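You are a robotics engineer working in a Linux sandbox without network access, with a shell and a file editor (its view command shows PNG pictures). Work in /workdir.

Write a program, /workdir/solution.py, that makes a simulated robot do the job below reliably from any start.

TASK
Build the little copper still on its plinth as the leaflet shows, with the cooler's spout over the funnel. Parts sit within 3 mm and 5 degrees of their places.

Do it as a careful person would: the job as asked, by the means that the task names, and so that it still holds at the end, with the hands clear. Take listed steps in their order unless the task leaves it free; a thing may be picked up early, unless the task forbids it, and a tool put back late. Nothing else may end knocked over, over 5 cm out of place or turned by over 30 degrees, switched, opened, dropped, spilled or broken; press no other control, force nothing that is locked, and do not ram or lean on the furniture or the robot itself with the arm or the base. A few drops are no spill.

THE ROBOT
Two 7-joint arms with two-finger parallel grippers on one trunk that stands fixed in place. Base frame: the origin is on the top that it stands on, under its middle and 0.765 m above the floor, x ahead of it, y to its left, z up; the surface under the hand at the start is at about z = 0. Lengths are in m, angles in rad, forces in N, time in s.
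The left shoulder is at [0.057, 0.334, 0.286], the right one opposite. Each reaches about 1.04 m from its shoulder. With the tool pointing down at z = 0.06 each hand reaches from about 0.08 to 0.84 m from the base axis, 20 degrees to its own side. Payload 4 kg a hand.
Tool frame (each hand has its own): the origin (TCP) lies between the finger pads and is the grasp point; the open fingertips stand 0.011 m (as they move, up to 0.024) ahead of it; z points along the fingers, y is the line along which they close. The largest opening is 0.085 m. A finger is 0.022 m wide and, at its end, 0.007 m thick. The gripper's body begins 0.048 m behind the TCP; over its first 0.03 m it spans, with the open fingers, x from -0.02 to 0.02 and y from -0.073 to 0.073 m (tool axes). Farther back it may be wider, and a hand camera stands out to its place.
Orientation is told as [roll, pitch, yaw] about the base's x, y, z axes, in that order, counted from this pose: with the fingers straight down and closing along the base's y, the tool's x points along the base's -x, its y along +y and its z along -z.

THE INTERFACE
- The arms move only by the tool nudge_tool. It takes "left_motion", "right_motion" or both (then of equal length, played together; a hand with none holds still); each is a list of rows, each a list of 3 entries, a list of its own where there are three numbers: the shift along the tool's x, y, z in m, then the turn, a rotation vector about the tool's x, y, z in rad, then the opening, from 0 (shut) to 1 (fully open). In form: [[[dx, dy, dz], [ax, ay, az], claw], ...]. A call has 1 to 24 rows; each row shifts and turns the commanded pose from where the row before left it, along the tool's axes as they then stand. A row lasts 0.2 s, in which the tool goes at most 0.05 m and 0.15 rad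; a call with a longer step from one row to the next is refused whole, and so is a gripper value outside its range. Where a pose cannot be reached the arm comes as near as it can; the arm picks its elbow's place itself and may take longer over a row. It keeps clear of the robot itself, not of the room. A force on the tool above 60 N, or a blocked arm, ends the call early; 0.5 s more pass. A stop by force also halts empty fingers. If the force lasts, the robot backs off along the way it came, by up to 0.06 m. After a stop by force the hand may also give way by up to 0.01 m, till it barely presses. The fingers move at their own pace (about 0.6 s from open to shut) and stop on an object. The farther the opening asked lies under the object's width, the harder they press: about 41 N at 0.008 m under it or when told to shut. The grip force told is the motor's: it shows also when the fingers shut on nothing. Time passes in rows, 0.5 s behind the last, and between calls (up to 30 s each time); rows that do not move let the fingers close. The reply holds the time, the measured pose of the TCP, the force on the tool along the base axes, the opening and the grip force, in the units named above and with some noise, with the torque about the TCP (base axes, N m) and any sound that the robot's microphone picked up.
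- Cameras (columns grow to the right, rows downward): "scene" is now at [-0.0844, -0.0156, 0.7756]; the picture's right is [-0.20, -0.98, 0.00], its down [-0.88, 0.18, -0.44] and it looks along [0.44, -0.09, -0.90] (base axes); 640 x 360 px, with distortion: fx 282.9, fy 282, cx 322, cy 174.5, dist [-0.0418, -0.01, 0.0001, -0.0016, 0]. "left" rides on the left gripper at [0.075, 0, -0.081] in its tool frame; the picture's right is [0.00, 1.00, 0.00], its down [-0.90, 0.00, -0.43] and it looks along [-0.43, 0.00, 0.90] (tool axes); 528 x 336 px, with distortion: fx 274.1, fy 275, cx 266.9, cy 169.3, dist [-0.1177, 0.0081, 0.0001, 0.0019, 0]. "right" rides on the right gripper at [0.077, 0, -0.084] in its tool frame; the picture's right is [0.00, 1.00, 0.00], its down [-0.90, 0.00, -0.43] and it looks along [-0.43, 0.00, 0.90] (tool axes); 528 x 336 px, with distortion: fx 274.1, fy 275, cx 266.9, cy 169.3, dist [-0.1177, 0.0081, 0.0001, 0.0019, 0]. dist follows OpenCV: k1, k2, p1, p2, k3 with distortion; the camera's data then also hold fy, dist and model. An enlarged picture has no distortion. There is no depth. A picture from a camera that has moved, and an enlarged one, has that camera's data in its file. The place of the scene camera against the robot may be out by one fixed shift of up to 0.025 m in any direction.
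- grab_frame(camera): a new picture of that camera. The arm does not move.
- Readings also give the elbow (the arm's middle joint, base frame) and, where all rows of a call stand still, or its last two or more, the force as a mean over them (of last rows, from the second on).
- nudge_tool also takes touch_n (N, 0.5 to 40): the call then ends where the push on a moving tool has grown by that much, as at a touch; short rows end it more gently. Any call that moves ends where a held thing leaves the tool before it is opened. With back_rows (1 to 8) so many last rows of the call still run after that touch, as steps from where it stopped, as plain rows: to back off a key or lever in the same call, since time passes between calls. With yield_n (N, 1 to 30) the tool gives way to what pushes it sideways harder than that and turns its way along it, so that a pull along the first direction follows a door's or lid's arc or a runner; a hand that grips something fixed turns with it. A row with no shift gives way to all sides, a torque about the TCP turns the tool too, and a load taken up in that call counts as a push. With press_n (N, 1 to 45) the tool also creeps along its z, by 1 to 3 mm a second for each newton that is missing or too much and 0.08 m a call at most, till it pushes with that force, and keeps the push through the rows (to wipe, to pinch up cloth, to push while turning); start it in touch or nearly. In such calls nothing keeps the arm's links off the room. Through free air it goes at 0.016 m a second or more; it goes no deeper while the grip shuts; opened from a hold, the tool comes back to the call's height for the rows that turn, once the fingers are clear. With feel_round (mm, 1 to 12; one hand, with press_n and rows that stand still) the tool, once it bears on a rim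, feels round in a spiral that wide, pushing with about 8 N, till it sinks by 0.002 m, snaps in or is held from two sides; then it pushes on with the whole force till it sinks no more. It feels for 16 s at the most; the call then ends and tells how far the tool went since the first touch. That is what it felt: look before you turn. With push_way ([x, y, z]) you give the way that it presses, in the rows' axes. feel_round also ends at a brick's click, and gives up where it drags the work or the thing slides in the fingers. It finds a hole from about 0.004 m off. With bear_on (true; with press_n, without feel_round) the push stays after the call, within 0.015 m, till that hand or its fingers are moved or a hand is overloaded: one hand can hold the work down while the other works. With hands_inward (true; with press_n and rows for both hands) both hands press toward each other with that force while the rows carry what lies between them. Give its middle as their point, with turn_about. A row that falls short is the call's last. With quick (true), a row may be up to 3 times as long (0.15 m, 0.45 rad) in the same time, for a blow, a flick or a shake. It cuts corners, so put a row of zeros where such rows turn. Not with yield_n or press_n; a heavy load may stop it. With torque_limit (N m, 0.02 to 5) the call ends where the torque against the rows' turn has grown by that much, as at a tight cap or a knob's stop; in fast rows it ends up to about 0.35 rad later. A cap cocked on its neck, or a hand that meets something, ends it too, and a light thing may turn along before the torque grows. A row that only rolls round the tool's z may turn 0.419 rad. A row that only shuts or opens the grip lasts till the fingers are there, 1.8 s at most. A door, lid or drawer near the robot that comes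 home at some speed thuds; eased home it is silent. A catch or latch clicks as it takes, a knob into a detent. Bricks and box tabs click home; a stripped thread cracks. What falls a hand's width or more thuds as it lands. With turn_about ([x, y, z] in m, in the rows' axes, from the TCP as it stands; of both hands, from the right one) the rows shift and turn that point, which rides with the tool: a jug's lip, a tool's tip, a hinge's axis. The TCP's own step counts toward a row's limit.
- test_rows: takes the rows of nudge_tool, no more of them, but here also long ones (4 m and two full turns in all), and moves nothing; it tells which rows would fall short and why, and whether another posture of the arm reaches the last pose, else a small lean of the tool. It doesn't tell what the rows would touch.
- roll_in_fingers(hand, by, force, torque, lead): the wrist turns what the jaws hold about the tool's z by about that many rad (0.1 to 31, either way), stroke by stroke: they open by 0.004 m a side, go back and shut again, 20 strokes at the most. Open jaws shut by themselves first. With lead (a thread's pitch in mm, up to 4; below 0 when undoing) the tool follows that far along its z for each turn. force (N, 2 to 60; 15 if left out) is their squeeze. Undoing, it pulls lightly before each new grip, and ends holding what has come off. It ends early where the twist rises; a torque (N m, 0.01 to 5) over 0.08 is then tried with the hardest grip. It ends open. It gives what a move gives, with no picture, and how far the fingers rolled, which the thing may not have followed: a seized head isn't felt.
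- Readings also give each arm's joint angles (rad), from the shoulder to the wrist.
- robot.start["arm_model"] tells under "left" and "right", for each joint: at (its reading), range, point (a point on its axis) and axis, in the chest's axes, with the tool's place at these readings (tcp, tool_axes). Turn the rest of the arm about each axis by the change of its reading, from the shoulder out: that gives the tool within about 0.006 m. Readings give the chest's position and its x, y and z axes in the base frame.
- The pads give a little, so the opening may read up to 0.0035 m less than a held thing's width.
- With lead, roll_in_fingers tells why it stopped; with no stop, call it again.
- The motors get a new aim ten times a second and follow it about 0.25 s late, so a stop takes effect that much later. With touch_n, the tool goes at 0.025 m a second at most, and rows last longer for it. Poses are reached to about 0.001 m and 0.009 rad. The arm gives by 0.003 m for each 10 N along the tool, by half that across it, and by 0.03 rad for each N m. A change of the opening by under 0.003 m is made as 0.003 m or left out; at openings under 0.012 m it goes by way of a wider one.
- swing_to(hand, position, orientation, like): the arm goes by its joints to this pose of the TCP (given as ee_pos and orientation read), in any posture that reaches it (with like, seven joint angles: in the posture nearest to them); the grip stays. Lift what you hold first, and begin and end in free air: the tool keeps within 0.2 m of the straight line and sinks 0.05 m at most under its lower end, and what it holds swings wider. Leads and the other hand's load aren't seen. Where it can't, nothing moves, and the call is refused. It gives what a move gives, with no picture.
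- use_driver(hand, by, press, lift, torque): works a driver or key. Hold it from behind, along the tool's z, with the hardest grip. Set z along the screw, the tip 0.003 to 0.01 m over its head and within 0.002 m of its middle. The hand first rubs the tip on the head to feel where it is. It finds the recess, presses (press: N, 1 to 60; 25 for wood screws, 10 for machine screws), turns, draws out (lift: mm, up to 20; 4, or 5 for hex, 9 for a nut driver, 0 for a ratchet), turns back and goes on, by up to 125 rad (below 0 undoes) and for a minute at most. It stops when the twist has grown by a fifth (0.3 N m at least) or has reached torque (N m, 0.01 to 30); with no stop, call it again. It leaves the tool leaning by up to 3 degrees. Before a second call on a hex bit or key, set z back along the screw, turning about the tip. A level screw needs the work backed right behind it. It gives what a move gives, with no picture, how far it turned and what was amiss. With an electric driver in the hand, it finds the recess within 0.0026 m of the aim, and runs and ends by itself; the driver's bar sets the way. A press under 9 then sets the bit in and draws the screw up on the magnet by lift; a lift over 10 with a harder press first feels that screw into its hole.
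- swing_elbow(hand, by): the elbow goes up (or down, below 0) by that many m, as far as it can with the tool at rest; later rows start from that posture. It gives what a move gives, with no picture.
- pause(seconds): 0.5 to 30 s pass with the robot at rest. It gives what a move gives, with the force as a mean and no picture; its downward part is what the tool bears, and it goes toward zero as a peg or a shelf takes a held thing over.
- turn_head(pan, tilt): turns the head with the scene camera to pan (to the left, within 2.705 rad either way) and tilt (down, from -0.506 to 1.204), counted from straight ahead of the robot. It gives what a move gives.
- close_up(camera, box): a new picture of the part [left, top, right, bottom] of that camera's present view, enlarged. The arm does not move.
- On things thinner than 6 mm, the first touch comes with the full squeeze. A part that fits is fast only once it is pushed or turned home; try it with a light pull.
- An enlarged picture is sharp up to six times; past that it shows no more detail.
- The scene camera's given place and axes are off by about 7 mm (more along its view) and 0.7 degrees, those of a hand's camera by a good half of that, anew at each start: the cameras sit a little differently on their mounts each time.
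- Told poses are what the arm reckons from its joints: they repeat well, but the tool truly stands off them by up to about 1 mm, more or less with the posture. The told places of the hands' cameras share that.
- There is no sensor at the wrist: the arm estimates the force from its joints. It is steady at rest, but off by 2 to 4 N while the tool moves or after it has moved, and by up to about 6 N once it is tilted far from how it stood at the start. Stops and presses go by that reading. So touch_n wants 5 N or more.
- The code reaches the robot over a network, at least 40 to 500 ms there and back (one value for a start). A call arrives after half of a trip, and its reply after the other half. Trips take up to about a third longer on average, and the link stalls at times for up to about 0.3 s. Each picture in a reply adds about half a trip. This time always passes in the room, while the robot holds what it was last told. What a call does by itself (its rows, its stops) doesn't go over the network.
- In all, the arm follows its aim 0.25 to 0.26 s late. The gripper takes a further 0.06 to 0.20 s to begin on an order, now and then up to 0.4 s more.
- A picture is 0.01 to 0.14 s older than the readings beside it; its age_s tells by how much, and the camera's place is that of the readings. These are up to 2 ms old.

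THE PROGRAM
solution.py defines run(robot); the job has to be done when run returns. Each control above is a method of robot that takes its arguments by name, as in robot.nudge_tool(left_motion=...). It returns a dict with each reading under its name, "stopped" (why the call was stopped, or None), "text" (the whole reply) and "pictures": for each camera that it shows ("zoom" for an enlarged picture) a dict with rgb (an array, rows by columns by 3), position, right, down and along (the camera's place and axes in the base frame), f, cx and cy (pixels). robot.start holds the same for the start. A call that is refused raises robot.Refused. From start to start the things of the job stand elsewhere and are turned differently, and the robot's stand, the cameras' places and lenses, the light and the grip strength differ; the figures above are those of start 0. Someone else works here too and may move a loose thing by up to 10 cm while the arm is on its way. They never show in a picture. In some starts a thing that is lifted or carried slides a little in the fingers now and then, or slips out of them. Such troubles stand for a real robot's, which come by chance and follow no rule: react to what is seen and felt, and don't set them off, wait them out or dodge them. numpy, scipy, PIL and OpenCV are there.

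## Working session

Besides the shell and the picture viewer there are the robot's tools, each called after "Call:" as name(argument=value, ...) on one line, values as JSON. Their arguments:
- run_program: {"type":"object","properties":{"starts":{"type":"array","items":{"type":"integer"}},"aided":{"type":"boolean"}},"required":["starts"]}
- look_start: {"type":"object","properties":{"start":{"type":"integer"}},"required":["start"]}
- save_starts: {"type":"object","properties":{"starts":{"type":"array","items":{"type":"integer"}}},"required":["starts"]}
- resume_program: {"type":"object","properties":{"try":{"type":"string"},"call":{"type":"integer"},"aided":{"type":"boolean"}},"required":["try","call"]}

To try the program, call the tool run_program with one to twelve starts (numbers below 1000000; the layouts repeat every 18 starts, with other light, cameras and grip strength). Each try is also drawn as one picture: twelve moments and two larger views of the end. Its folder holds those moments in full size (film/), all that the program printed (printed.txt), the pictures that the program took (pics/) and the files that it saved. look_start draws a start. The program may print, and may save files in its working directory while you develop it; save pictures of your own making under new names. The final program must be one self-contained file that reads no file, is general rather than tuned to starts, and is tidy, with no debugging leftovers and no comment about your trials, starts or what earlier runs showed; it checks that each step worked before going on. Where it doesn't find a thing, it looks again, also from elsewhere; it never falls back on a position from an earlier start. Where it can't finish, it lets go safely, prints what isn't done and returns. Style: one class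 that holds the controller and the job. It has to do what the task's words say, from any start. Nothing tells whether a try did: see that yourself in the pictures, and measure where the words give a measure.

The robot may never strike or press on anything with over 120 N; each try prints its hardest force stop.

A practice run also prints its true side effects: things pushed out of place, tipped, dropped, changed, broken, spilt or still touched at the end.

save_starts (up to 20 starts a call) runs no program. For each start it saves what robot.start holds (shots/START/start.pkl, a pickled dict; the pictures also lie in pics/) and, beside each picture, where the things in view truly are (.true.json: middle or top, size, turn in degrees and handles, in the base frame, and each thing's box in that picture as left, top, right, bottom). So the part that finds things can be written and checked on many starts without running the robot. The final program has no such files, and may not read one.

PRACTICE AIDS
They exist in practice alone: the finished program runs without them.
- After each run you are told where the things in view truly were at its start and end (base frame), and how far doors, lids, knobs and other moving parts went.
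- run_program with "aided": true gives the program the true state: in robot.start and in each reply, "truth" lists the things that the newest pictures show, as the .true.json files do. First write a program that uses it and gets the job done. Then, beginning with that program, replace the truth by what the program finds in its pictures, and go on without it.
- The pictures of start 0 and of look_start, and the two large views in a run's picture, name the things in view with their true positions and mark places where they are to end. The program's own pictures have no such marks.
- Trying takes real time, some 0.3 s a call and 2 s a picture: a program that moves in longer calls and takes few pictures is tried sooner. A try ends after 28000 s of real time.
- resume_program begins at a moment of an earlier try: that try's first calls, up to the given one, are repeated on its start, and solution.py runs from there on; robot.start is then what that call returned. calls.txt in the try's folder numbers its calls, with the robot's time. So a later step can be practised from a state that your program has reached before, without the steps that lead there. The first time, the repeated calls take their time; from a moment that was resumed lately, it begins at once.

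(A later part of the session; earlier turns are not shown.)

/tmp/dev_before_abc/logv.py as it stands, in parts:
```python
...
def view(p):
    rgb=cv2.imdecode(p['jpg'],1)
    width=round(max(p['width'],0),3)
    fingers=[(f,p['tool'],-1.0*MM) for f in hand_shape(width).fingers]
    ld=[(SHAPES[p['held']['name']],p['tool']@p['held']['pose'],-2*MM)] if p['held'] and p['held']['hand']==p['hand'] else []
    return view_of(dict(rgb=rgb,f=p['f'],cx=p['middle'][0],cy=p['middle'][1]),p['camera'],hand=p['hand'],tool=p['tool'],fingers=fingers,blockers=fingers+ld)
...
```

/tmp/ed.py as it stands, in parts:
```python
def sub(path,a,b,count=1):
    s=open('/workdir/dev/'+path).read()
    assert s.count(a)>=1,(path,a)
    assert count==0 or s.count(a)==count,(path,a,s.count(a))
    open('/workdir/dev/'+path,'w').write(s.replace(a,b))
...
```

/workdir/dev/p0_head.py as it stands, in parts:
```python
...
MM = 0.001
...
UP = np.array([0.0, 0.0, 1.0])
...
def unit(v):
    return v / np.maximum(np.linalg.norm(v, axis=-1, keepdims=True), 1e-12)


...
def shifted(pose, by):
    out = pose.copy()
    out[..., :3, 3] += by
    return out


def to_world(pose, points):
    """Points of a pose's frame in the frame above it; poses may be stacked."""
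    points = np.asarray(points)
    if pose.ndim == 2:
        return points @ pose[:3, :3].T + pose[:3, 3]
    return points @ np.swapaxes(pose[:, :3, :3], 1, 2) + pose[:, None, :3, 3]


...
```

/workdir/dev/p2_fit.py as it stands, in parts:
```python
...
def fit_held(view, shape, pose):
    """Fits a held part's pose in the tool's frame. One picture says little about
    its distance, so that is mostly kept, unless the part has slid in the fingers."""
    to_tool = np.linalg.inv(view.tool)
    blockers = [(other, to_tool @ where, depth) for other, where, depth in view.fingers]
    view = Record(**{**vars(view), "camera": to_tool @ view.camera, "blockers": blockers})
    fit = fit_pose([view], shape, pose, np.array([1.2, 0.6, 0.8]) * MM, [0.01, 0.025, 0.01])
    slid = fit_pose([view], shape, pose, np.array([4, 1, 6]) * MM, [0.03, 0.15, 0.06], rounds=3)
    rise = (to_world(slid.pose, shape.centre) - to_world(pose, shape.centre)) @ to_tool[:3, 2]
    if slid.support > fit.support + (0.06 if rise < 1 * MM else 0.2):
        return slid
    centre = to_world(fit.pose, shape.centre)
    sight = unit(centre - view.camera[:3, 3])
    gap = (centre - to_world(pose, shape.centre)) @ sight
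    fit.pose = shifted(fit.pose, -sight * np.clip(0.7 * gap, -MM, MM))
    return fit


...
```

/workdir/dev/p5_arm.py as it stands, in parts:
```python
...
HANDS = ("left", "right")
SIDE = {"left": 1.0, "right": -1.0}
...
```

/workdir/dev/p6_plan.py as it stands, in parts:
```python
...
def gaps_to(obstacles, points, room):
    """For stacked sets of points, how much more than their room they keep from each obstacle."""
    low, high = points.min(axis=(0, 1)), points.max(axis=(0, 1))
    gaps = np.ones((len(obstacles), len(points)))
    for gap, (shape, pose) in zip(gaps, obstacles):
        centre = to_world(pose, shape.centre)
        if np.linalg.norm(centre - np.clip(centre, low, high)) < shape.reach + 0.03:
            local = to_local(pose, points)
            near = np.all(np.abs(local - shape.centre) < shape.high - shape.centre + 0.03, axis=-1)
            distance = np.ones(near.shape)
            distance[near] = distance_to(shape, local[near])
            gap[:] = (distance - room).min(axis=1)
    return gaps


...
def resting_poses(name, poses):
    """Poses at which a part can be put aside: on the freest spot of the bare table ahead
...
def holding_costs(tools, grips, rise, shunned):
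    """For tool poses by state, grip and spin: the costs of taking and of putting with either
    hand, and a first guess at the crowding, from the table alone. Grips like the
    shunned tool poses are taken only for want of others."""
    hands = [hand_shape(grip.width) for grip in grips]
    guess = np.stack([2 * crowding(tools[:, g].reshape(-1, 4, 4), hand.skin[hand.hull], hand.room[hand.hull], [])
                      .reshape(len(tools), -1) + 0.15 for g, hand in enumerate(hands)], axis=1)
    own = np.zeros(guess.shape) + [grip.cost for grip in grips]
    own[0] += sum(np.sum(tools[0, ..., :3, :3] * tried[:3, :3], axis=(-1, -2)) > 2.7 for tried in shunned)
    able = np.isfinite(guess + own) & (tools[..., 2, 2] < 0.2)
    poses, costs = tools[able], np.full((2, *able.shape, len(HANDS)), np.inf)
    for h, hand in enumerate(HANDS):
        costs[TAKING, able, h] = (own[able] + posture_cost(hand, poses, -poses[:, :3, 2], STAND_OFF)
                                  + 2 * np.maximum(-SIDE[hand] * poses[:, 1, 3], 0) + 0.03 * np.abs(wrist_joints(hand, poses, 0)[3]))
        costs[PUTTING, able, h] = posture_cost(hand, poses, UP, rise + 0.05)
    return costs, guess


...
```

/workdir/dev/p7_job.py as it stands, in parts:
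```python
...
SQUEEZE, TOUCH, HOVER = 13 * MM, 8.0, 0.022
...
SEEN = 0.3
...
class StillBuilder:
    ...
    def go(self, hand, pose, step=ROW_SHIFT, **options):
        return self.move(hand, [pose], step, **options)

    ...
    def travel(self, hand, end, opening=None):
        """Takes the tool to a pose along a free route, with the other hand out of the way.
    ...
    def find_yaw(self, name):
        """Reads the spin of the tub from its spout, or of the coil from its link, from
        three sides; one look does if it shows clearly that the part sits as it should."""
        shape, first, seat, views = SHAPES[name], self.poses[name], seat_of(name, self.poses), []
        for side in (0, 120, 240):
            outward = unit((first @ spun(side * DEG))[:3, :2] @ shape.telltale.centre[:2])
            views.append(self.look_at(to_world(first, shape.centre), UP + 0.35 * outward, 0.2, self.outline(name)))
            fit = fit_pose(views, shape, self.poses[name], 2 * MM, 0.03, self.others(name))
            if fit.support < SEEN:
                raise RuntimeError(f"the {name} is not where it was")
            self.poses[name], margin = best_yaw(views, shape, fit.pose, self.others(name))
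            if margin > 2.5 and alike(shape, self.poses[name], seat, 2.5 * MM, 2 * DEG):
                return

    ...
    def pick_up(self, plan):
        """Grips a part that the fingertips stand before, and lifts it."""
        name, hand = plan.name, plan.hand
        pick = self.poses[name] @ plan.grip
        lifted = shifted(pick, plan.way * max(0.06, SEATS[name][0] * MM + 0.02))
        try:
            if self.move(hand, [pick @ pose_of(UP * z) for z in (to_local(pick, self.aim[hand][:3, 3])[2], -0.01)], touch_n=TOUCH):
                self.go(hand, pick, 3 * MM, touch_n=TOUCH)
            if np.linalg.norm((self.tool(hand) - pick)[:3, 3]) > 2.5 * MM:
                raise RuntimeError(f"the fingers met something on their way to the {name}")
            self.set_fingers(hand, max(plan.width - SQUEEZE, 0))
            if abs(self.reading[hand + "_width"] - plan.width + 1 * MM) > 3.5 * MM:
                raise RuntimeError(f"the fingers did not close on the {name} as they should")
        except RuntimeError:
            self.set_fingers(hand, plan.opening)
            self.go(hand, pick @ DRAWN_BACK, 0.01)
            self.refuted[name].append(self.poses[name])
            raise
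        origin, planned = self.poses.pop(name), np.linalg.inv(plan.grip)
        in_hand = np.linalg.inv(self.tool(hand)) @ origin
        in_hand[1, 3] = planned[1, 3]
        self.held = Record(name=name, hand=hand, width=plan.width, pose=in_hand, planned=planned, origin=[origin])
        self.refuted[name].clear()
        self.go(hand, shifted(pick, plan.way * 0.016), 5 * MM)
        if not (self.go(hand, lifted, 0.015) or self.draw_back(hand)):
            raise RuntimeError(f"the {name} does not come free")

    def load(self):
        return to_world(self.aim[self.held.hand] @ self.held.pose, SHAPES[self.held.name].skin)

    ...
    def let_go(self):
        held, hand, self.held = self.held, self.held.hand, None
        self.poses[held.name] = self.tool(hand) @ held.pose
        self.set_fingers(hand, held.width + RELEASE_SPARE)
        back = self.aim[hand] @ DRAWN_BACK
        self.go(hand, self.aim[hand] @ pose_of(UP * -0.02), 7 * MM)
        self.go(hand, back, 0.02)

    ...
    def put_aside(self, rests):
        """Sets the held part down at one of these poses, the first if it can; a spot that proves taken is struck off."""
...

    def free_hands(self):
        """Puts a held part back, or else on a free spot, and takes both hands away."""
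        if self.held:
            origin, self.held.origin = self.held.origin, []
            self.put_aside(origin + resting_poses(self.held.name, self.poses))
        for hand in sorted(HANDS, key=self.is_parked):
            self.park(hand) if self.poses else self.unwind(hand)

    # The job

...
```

```bash
cd /workdir && cat > /tmp/e2.py <<'E'
import sys; sys.path.insert(0,'/tmp')
from ed import *
J='p7_job.py'
sub('p2_fit.py','''    rise = (to_world(slid.pose, shape.centre) - to_world(pose, shape.centre)) @ to_tool[:3, 2]
    if slid.support > fit.support + (0.06 if rise < 1 * MM else 0.2):
        return slid
    centre = to_world(fit.pose, shape.centre)
    sight = unit(centre - view.camera[:3, 3])
    gap = (centre - to_world(pose, shape.centre)) @ sight
    fit.pose = shifted(fit.pose, -sight * np.clip(0.7 * gap, -MM, MM))
''','''    centre = to_world(pose, shape.centre)
    sight, slide = unit(centre - view.camera[:3, 3]), to_world(slid.pose, shape.centre) - centre
    likely = slide @ to_tool[:3, 2] < 1 * MM < np.linalg.norm(np.cross(slide, sight))  # downward, and plain to see
    if slid.support > fit.support + (0.06 if likely else 0.2):
        return slid
    gap = (to_world(fit.pose, shape.centre) - centre) @ sight
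    fit.pose = shifted(fit.pose, -sight * np.clip(0.7 * gap, -MM, MM))
''')
sub(J,'''        if fit.support < SEEN:
            raise RuntimeError(f"the {self.held.name} is not seen in the fingers")
''','''        if fit.support < SEEN:
            self.go(view.hand, self.aim[view.hand])  # empty fingers shut meanwhile
            raise RuntimeError(f"the {self.held.name} is not seen in the fingers")
''')
sub(J,'''planned=planned, origin=[origin])''','''planned=planned, origin=origin, mishaps=0)''')
sub(J,'''    def free_hands(self):
        """Puts a held part back, or else on a free spot, and takes both hands away."""
        if self.held:
            origin, self.held.origin = self.held.origin, []
            self.put_aside(origin + resting_poses(self.held.name, self.poses))
''','''    def put_down_by_touch(self):
        """Lowers the held part until it is borne, over a free spot if the arm gets there, and lets go."""
        hand, rests = self.held.hand, resting_poses(self.held.name, self.poses)
        with suppress(RuntimeError, self.robot.Refused):
            if rests:
                self.travel(hand, shifted(self.aim[hand], rests[-1][:3, 3] * [1, 1, 0] + UP * 0.15 - self.load().mean(axis=0)))
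        if self.held:
            self.go(hand, shifted(self.aim[hand], UP * (-self.load()[:, 2].min() - 5 * MM)), touch_n=TOUCH)
            self.let_go()

    def free_hands(self):
        """Puts a held part back, or else on a free spot, and takes both hands away."""
        if self.held and self.held.mishaps < 3:
            self.held.mishaps += 1
            self.put_aside([self.held.origin] * (self.held.mishaps == 1) + resting_poses(self.held.name, self.poses))
        elif self.held:
            self.put_down_by_touch()
''')
sub(J,'''        if self.held:
            hand = self.held.hand
            self.go(hand, shifted(self.aim[hand], UP * (-self.load()[:, 2].min() - 5 * MM)), touch_n=TOUCH)
            self.let_go()
        for hand in sorted(HANDS, key=self.is_parked):
            with suppress(self.robot.Refused):
''','''        if self.held:
            with suppress(RuntimeError, self.robot.Refused):
                self.put_down_by_touch()
        for hand in sorted(HANDS, key=self.is_parked):
            with suppress(RuntimeError, self.robot.Refused):
''')
sub('p6_plan.py','+ 2 * np.maximum(-SIDE[hand] * poses[:, 1, 3], 0)','+ 3.5 * np.maximum(-SIDE[hand] * poses[:, 1, 3], 0)')
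E
python /tmp/e2.py && dev/build.sh dev && sed -n '/def take_stock/,/def find_yaw/p;/def find_at_seat/,/def take_stock/p' dev/p7_job.py | head -50; cat dev/p4_search.py
```

```text
1952 solution.py
    def find_at_seat(self, name):
        """Looks whether a lost part has fallen into its seat, or onto it."""
        seat = seat_of(name, self.poses)
        views = self.look_round(to_world(seat, SHAPES[name].skin))
        fit = self.fit_seated(views, name, seat)
        if fit.support > CERTAIN and colour_gap(views, name, fit.pose) < 0.5:
            self.poses[name] = fit.pose
        else:
            stages = [(True, seat[2, 3] + SEATS[name][0] * MM * share) for share in (0.3, 1)]
            self.pick_out(views, [name], around(seat[:3, 3], 0.04), stages)

    def take_stock(self):
    def take_stock(self):
        """Looks over the table anew and follows up whatever has left its place."""
        views = self.tour("left") + self.tour("right")
        before = self.poses["plinth"]
        fit = self.fit_standing(views, "plinth", before, 2 * MM)
        if fit.support < SEEN + 0.1:
            fit = fit_pose(views, SHAPES["plinth"], self.find_plinth(views), [5 * MM, 5 * MM, 0.05 * MM], [0.001, 0.001, 0.05], rounds=3)
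        if fit.support > SEEN + 0.1:
            for name in ["plinth", *self.built]:
                self.poses[name] = fit.pose @ np.linalg.inv(before) @ self.poses[name]
        for name in self.built[::-1]:
            fit = self.fit_standing(views, name, self.poses[name], 2 * MM)
            if fit.count > 300 and fit.support < SEEN - 0.1:
                self.built.remove(name)
        for name in self.loose():
            fit = self.fit_loose(views, name)
            if fit.support > (CERTAIN if self.refuted[name] else SEEN):
                self.poses[name] = fit.pose
            elif fit.count > 100:
                del self.poses[name]
        if self.next_part() in self.missing():
            self.find_at_seat(self.next_part())
        self.find_missing(views)

    def find_yaw(self, name):

# ------------------------------------------------------------------ search
# Templates of a shape's edges are slid over the pictures, each laid onto one
# level plane, a tile of the table at a time.

CELL, TILE = 2 * MM, 16
TABLE = np.array([0.04, -0.54]), np.array([0.62, 0.54])
WHOLE_TABLE = np.array([-0.06, -0.56]), np.array([0.7, 0.56])
BINS, TEMPLATE_POINTS, SIGHT_STEP = 8, 72, 10 * DEG
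BY_CHANCE, PLAUSIBLE, CERTAIN = 0.2, 0.33, 0.47
STAGES = (False, 5 * MM), (True, 5 * MM), (True, 24 * MM)  # whether fallen, and on what height


def edge_response(view):
    """For each pixel and direction, how much more (in percent) than by chance an edge runs close by."""
    if view.response is None:
        xx, xy, yy = np.moveaxis(view.tensor, -1, 0)
        angle, slope = 0.5 * np.arctan2(2 * xy, xx - yy), np.sqrt(0.5 * (xx + yy + np.hypot(xx - yy, 2 * xy)))
        rows, columns = np.indices(slope.shape, np.float32)
        beside = [cv2.remap(slope, columns + k * np.cos(angle), rows + k * np.sin(angle), cv2.INTER_LINEAR) for k in (-1, 1)]
        strength = (slope >= np.maximum(*beside)) * slope ** 2 / (slope ** 2 + (2 * EDGE_CONTRAST) ** 2)
        layers = []
        for k in range(BINS):
            match = strength * np.sin(angle - k * np.pi / BINS).astype(np.float32) ** 16
            near = cv2.GaussianBlur(cv2.dilate(match, np.ones((3, 3))), (0, 0), 1.0)
            layers.append(near - cv2.blur(near, (31, 31)))
        view.response = np.round(100 * np.array(layers)).astype(np.int8)
    return view.response


def templates(shape, eyes):
    """Samples of the shape's edges (point, tangent) for eyes given from its centre."""
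    def template(polar, azimuth):
        if (polar, azimuth) not in shape.templates:
            if shape.round and azimuth:
                found = template(polar, 0) @ spun(azimuth * SIGHT_STEP)[:3, :3].T
            else:
                sight = Rotation.from_euler("yz", [polar * SIGHT_STEP + 0.01, azimuth * SIGHT_STEP]).apply(UP)
                found = np.stack(visible_edges(shape, shape.centre + 0.35 * sight), axis=1)
                found = np.resize(np.random.default_rng(0).permutation(found), (TEMPLATE_POINTS, 2, 3)).copy()
            shape.templates[polar, azimuth] = found
        return shape.templates[polar, azimuth]

    steps = np.c_[angle_between(eyes, UP), np.arctan2(eyes[:, 1], eyes[:, 0]) % (2 * np.pi)] / SIGHT_STEP
    return np.array([template(*key) for key in np.round(steps).astype(int).tolist()])


def tilted(tilts):
    """Orientations with these tilts (degrees) toward all sides."""
    angles = [(tilt, way) for tilt in tilts for way in np.linspace(0, 360, 1 + int(26 * np.sin(tilt * DEG)), endpoint=False)]
    return Rotation.from_euler("yz", angles, degrees=True).as_matrix()


def turned(yaws, pitches=(0,), rolls=(0,)):
    """Orientations with all these angles (degrees)."""
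    return Rotation.from_euler("xyz", list(product(rolls, pitches, yaws)), degrees=True).as_matrix()


def likely_turns(name, fallen):
    if name == "pipe":
        return turned(range(0, 360, 8), (-12, 0, 12), (-90, -65, 65, 90)) if fallen else turned(range(0, 360, 5))
    return tilted(range(0, 91 if name in REVERSIBLE else 181, 15) if fallen else (0, 13, 26))


def laid_flat(view, origin, size):
    """A view's edge response, laid onto a level grid of cells that begins at the origin."""
    axes = view.camera[:3, :3].T @ np.c_[[0, CELL, 0], [CELL, 0, 0], origin - view.camera[:3, 3]]
    warp = np.vstack([view.f * axes[:2] + np.outer(view.middle, axes[2]), axes[2]])
    return np.array([cv2.warpPerspective(layer, warp, size[::-1].tolist(), flags=cv2.WARP_INVERSE_MAP | cv2.INTER_LINEAR)
                     for layer in edge_response(view).astype(np.int16)], np.int8)


def search(views, shape, turns, floor, low, high, slack=2):
    """Likely poses of a shape that rests on a floor in one of these orientations,
    the best first. Each picture may disagree by slack cells."""
    heights = floor - ((shape.skin - shape.centre) @ turns[:, 2].T).min(axis=0)
    plane, span, border = heights.mean(), TILE + 2 * slack, int(shape.reach / CELL) + 50
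    tiles = np.ceil((high - low) / (CELL * TILE)).astype(int)
    origin, size = low - CELL * (border + slack), tiles * TILE + 2 * border + span
    windows = [np.lib.stride_tricks.sliding_window_view(laid_flat(view, np.r_[origin, plane], size), (span, span), axis=(1, 2))
               for view in views]
    found = []
    for tile in np.ndindex(*tiles):
        middle = low + CELL * (TILE * np.array(tile) + (TILE - 1) / 2)
        centres = np.c_[np.tile(middle, (len(turns), 1)), heights]
        total, count = np.zeros((len(turns), TILE, TILE)), np.full(len(turns), TEMPLATE_POINTS)
        for view, window in zip(views, windows):
            eye, (pixel, depth) = view.camera[:3, 3], project(view, np.r_[middle, plane])
            if not in_frame(view, pixel, -0.7 * view.f * shape.reach / depth):
                continue
            edges = templates(shape, np.einsum("nij,ni->nj", turns, eye - centres))
            points = (edges[:, :, 0] - shape.centre) @ turns.transpose(0, 2, 1) + centres[:, None]
            seen = project(view, points)[0]
            along = project(view, points + 1e-4 * edges[:, :, 1] @ turns.transpose(0, 2, 1))[0] - seen
            layer = np.round(np.arctan2(along[..., 1], along[..., 0]) * BINS / np.pi).astype(int) % BINS
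            ground = eye[:2] + (points[..., :2] - eye[:2]) * (eye[2] - plane) / np.maximum(eye[2] - points[..., 2:], 0.01)
            at = np.clip(np.round((ground - origin) / CELL - (span - 1) / 2).astype(int), 0, size - span)
            score = window[layer, at[..., 0], at[..., 1]].sum(axis=1, dtype=np.int16)
            loose = cv2.dilate(score.reshape(-1, span), np.ones((2 * slack + 1,) * 2)).reshape(score.shape)
            total += (0.8 * loose + 0.2 * score)[:, slack:slack + TILE, slack:slack + TILE]
            count += in_frame(view, seen).sum(axis=1)
        score = total.max(axis=(1, 2)) / (100 * count)
        for k in np.argsort(-score)[:max(3, 60 // tiles.prod())]:
            place = low + CELL * (TILE * np.array(tile) + np.unravel_index(total[k].argmax(), (TILE, TILE)))
            found.append(Record(pose=posed(shape, turns[k], np.r_[place, heights[k]]), score=score[k]))
    return sorted(found, key=lambda f: -f.score)


def distinct(shape, guesses, count):
    """The best few guesses that differ in place or in direction; a second one at a place counts for less."""
    centres = np.array([to_world(guess.pose, shape.centre) for guess in guesses])
    axes, scores = np.array([guess.pose[:3, 2] for guess in guesses]), np.array([guess.score for guess in guesses])
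    kept, least = [], max(0.5 * scores.max(), 0)
    while len(kept) < count and scores[best := scores.argmax()] >= least:
        kept.append(guesses[best])
        near = np.linalg.norm(centres - centres[best], axis=1) < 0.012
        scores[near] = np.where(angle_between(axes[near], axes[best]) < 18 * DEG, -1, 0.9 * scores[near])
    return kept


def strike_out(views, shape, pose):
    """Keeps later searches off the edges that a known thing accounts for."""
    for view in views:
        mask = np.zeros(view.size[::-1], np.uint8)
        pixels, depth = project(view, to_world(pose, shape.skin) if shape.grips else expected_edges(view, shape, pose)[0])
        shown = in_frame(view, pixels, -10)
        for pixel, radius in zip(pixels[shown].astype(int).tolist(), 3.5 * MM * view.f / depth[shown]):
            cv2.circle(mask, pixel, int(min(radius, 20) + 1), 1, -1)
        edge_response(view)[:, mask > 0] = 0


def best_yaw(views, shape, pose, others=()):
    """The pose spun about its own axis to where its telltale piece is seen, and how clearly."""
    def support(yaw):
        spin = pose @ spun(yaw)
        evidence = gather_evidence(views, shape.telltale, spin, [(shape, spin), *others], 2 * MM)
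        return np.sum(nearest_edges(evidence, 0 * evidence.scale, 0.7 * MM)[1] - 0.35) if evidence else 0

    yaws = np.arange(0, 360, 4) * DEG
    supports = np.array([support(yaw) for yaw in yaws])
    rival = max(supports[np.abs(wrapped(yaws - yaws[supports.argmax()])) > 15 * DEG].max(), 0)
    yaws = yaws[supports.argmax()] + np.arange(-6, 6.1, 0.25) * DEG
    supports = ndimage.gaussian_filter1d([support(yaw) for yaw in yaws], 3)
    return pose @ spun(yaws[supports.argmax()]), supports.max() - rival


def colour_gap(views, name, pose):
    """How far the colour seen at a pose is from the part's own; its brightness may vary widely."""
    shape, seen = SHAPES[name], [COLOURS[name]]
    for view in views:
        points = to_world(pose, shape.skin[::3])
        points = points[in_frame(view, project(view, points)[0])]
        points = points[~hidden_by(shape, pose, points, view.camera[:3, 3], 1.5 * MM, 0.2 * MM)]
        seen.extend(view.rgb[tuple(np.round(project(view, points)[0][:, ::-1]).astype(int).T)])
    ratio = np.log((np.median(seen, axis=0) + 3) / np.add(COLOURS[name], 3))
    return np.linalg.norm(np.r_[ratio - ratio[1], np.clip(abs(ratio[1]) - 0.5, 0, 0.5)])


def plausibility(views, name, fit, known):
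    """A fit's support, lessened if it has the wrong colour, floats, sinks in, takes
    another part's place or is mostly hidden."""
    shape = SHAPES[name]
    points = to_world(fit.pose, shape.skin)
    distances = [(other, distance_to(other, to_local(pose, points))) for other, pose in known]
    gap = min([points[:, 2].min()] + [d.min() for _, d in distances])
    taken = max([0] + [np.mean(d < 1.5 * MM) for other, d in distances if other.grips])
    shown = fit.count / (1 + sum(len(expected_edges(view, shape, fit.pose)[0]) for view in views))
    return (fit.support - 0.4 * max(colour_gap(views, name, fit.pose) - 0.2, 0)
            - 0.03 * max(gap / MM - 2, 3 * (-gap / MM - 2.5), 0) - 2 * max(taken - 0.08, 0) - max(0.5 - shown, 0))


def candidates(views, name, fallen, floor, region, others):
    """Fits of the places where the views may show a loose part."""
    shape = SHAPES[name]
    guesses = distinct(shape, search(views, shape, likely_turns(name, fallen), floor, *region), 6)
    spins = [spun(yaw * DEG) for yaw in ((0, 120, 240) if shape.telltale else (0,))]
    return [max((fit_pose(views, shape, guess.pose @ spin, 3 * MM, 0.15, others) for spin in spins), key=lambda fit: fit.support)
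            for guess in guesses]


def around(point, reach):
    return point[:2] - reach, point[:2] + reach


def best_nearby(views, name, fit, reach, others):
    """The most plausible of a fit and of the other ways in which the part may lie about there, upside down among them."""
    def best_of(*fits):
        return max(fits, key=lambda fit: plausibility(views, name, fit, others))

    shape = SHAPES[name]
    lowest, spot = to_world(fit.pose, shape.skin)[:, 2].min(), around(to_world(fit.pose, shape.centre), reach)
    fit = best_of(fit, *candidates(views, name, True, lowest, spot, others))
    if name in REVERSIBLE:
        return fit
    turned_over = fit.pose @ pose_of(UP * sum(shape.grips[0][:2]) * MM, (np.pi, 0, 0))
    return best_of(fit, fit_pose(views, shape, turned_over, 2 * MM, 0.1, others))


def identify(views, names, known, refuted, region, stages=STAGES):
    """The fits of those of the named loose parts that the views show in a region. A place counts for
    less if under three views show it or if it was refuted before; doubtful ones wait for the last stage."""
    def rated(name, fit):
        shape, score = SHAPES[name], plausibility(views, name, fit, others)
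        eye = to_local(fit.pose, views[-1].camera[:3, 3])
        unseen = 1 - fit.extent / (3 * shares(visible_edges(shape, eye)[0], eye).sum())
        doubts = sum(alike(shape, fit.pose, pose, 0.03, np.inf) for pose in refuted[name])
        return Record(name=name, fit=fit, score=score - max(unseen, 0) * max(score - PLAUSIBLE + 0.03, 0) - 0.07 * doubts)

    found, pool, others = {}, [], [(SHAPES[name], pose) for name, pose in known.items()]
    for view in views:
        view.response = None
    for stage in stages:
        for name, pose in known.items():
            if stage[0] or "tray" not in name:  # an upright part may stand in a tray's bush
                strike_out(views, OUTLINED_PLINTH if name == "plinth" else SHAPES[name], pose)
        pool += [rated(name, fit) for name in names if name not in found for fit in candidates(views, name, *stage, region, others)]
        needed = PLAUSIBLE if stage == stages[-1] else CERTAIN
        for best in sorted(pool, key=lambda c: (BY_CHANCE - c.score) * c.fit.extent ** 0.5):
            name, shape = best.name, SHAPES[best.name]
            if name in found or (best := rated(name, best.fit)).score < needed - 0.05:
                continue
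            if shape.round and (shape.reach < 25 * MM or best.score < CERTAIN):
                best = rated(name, best_nearby(views, name, best.fit, 15 * MM, others))
            if best.score > needed:
                pose = best_yaw(views, shape, best.fit.pose, others)[0] if shape.telltale else best.fit.pose
                found[name] = Record(pose=fit_resting(views, shape, pose, 1.5 * MM, 0.05, others).pose, score=best.score)
                others.append((shape, found[name].pose))
                strike_out(views, shape, found[name].pose)
    if 0 < len(found) < len(names):
        known = {**known, **{name: find.pose for name, find in found.items()}}
        found.update(identify(views, [name for name in names if name not in found], known, refuted, region, stages))
    return found
```

```bash
cd /workdir && ls dev && cat dev/build.sh && wc -l dev/p*.py solution.py
```

```text
base.py
build.sh
core.py
crop.py
e1.py
e2.py
e3.py
e4.py
e5.py
fake.py
fallen.py
fitprof.py
id2.py
id3.py
id4.py
idtest.py
logv.py
mont.py
old
old_p7_a.txt
optkit.py
optprof.py
ortho.py
p0_head.py
p1_bodies.py
p2_fit.py
p3_kit.py
p4_search.py
p5_arm.py
p6_plan.py
p7_job.py
plantest.py
prof.py
ringfit.py
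slides.py
solution_013_dev.txt
sum.sh
tail.py
x1.py
x2.py
#!/bin/sh
# dev/build.sh [dev [share always]]: joins the pieces into solution.py, with the logging tail (and forced drops) if asked
cd /workdir && cat dev/p[0-9]_*.py > solution.py
[ "$1" = dev ] && cat dev/tail.py >> solution.py
[ -n "$2" ] && echo "DROP_SHARE=$2; DROP_ALWAYS='$3'.split()" >> solution.py
python -c "import solution" && wc -l solution.py; rm -rf __pycache__
    93 dev/p0_head.py
   176 dev/p1_bodies.py
   239 dev/p2_fit.py
   121 dev/p3_kit.py
   232 dev/p4_search.py
   116 dev/p5_arm.py
   322 dev/p6_plan.py
   564 dev/p7_job.py
    21 dev/plantest.py
    17 dev/prof.py
  1952 solution.py
  3853 total
```

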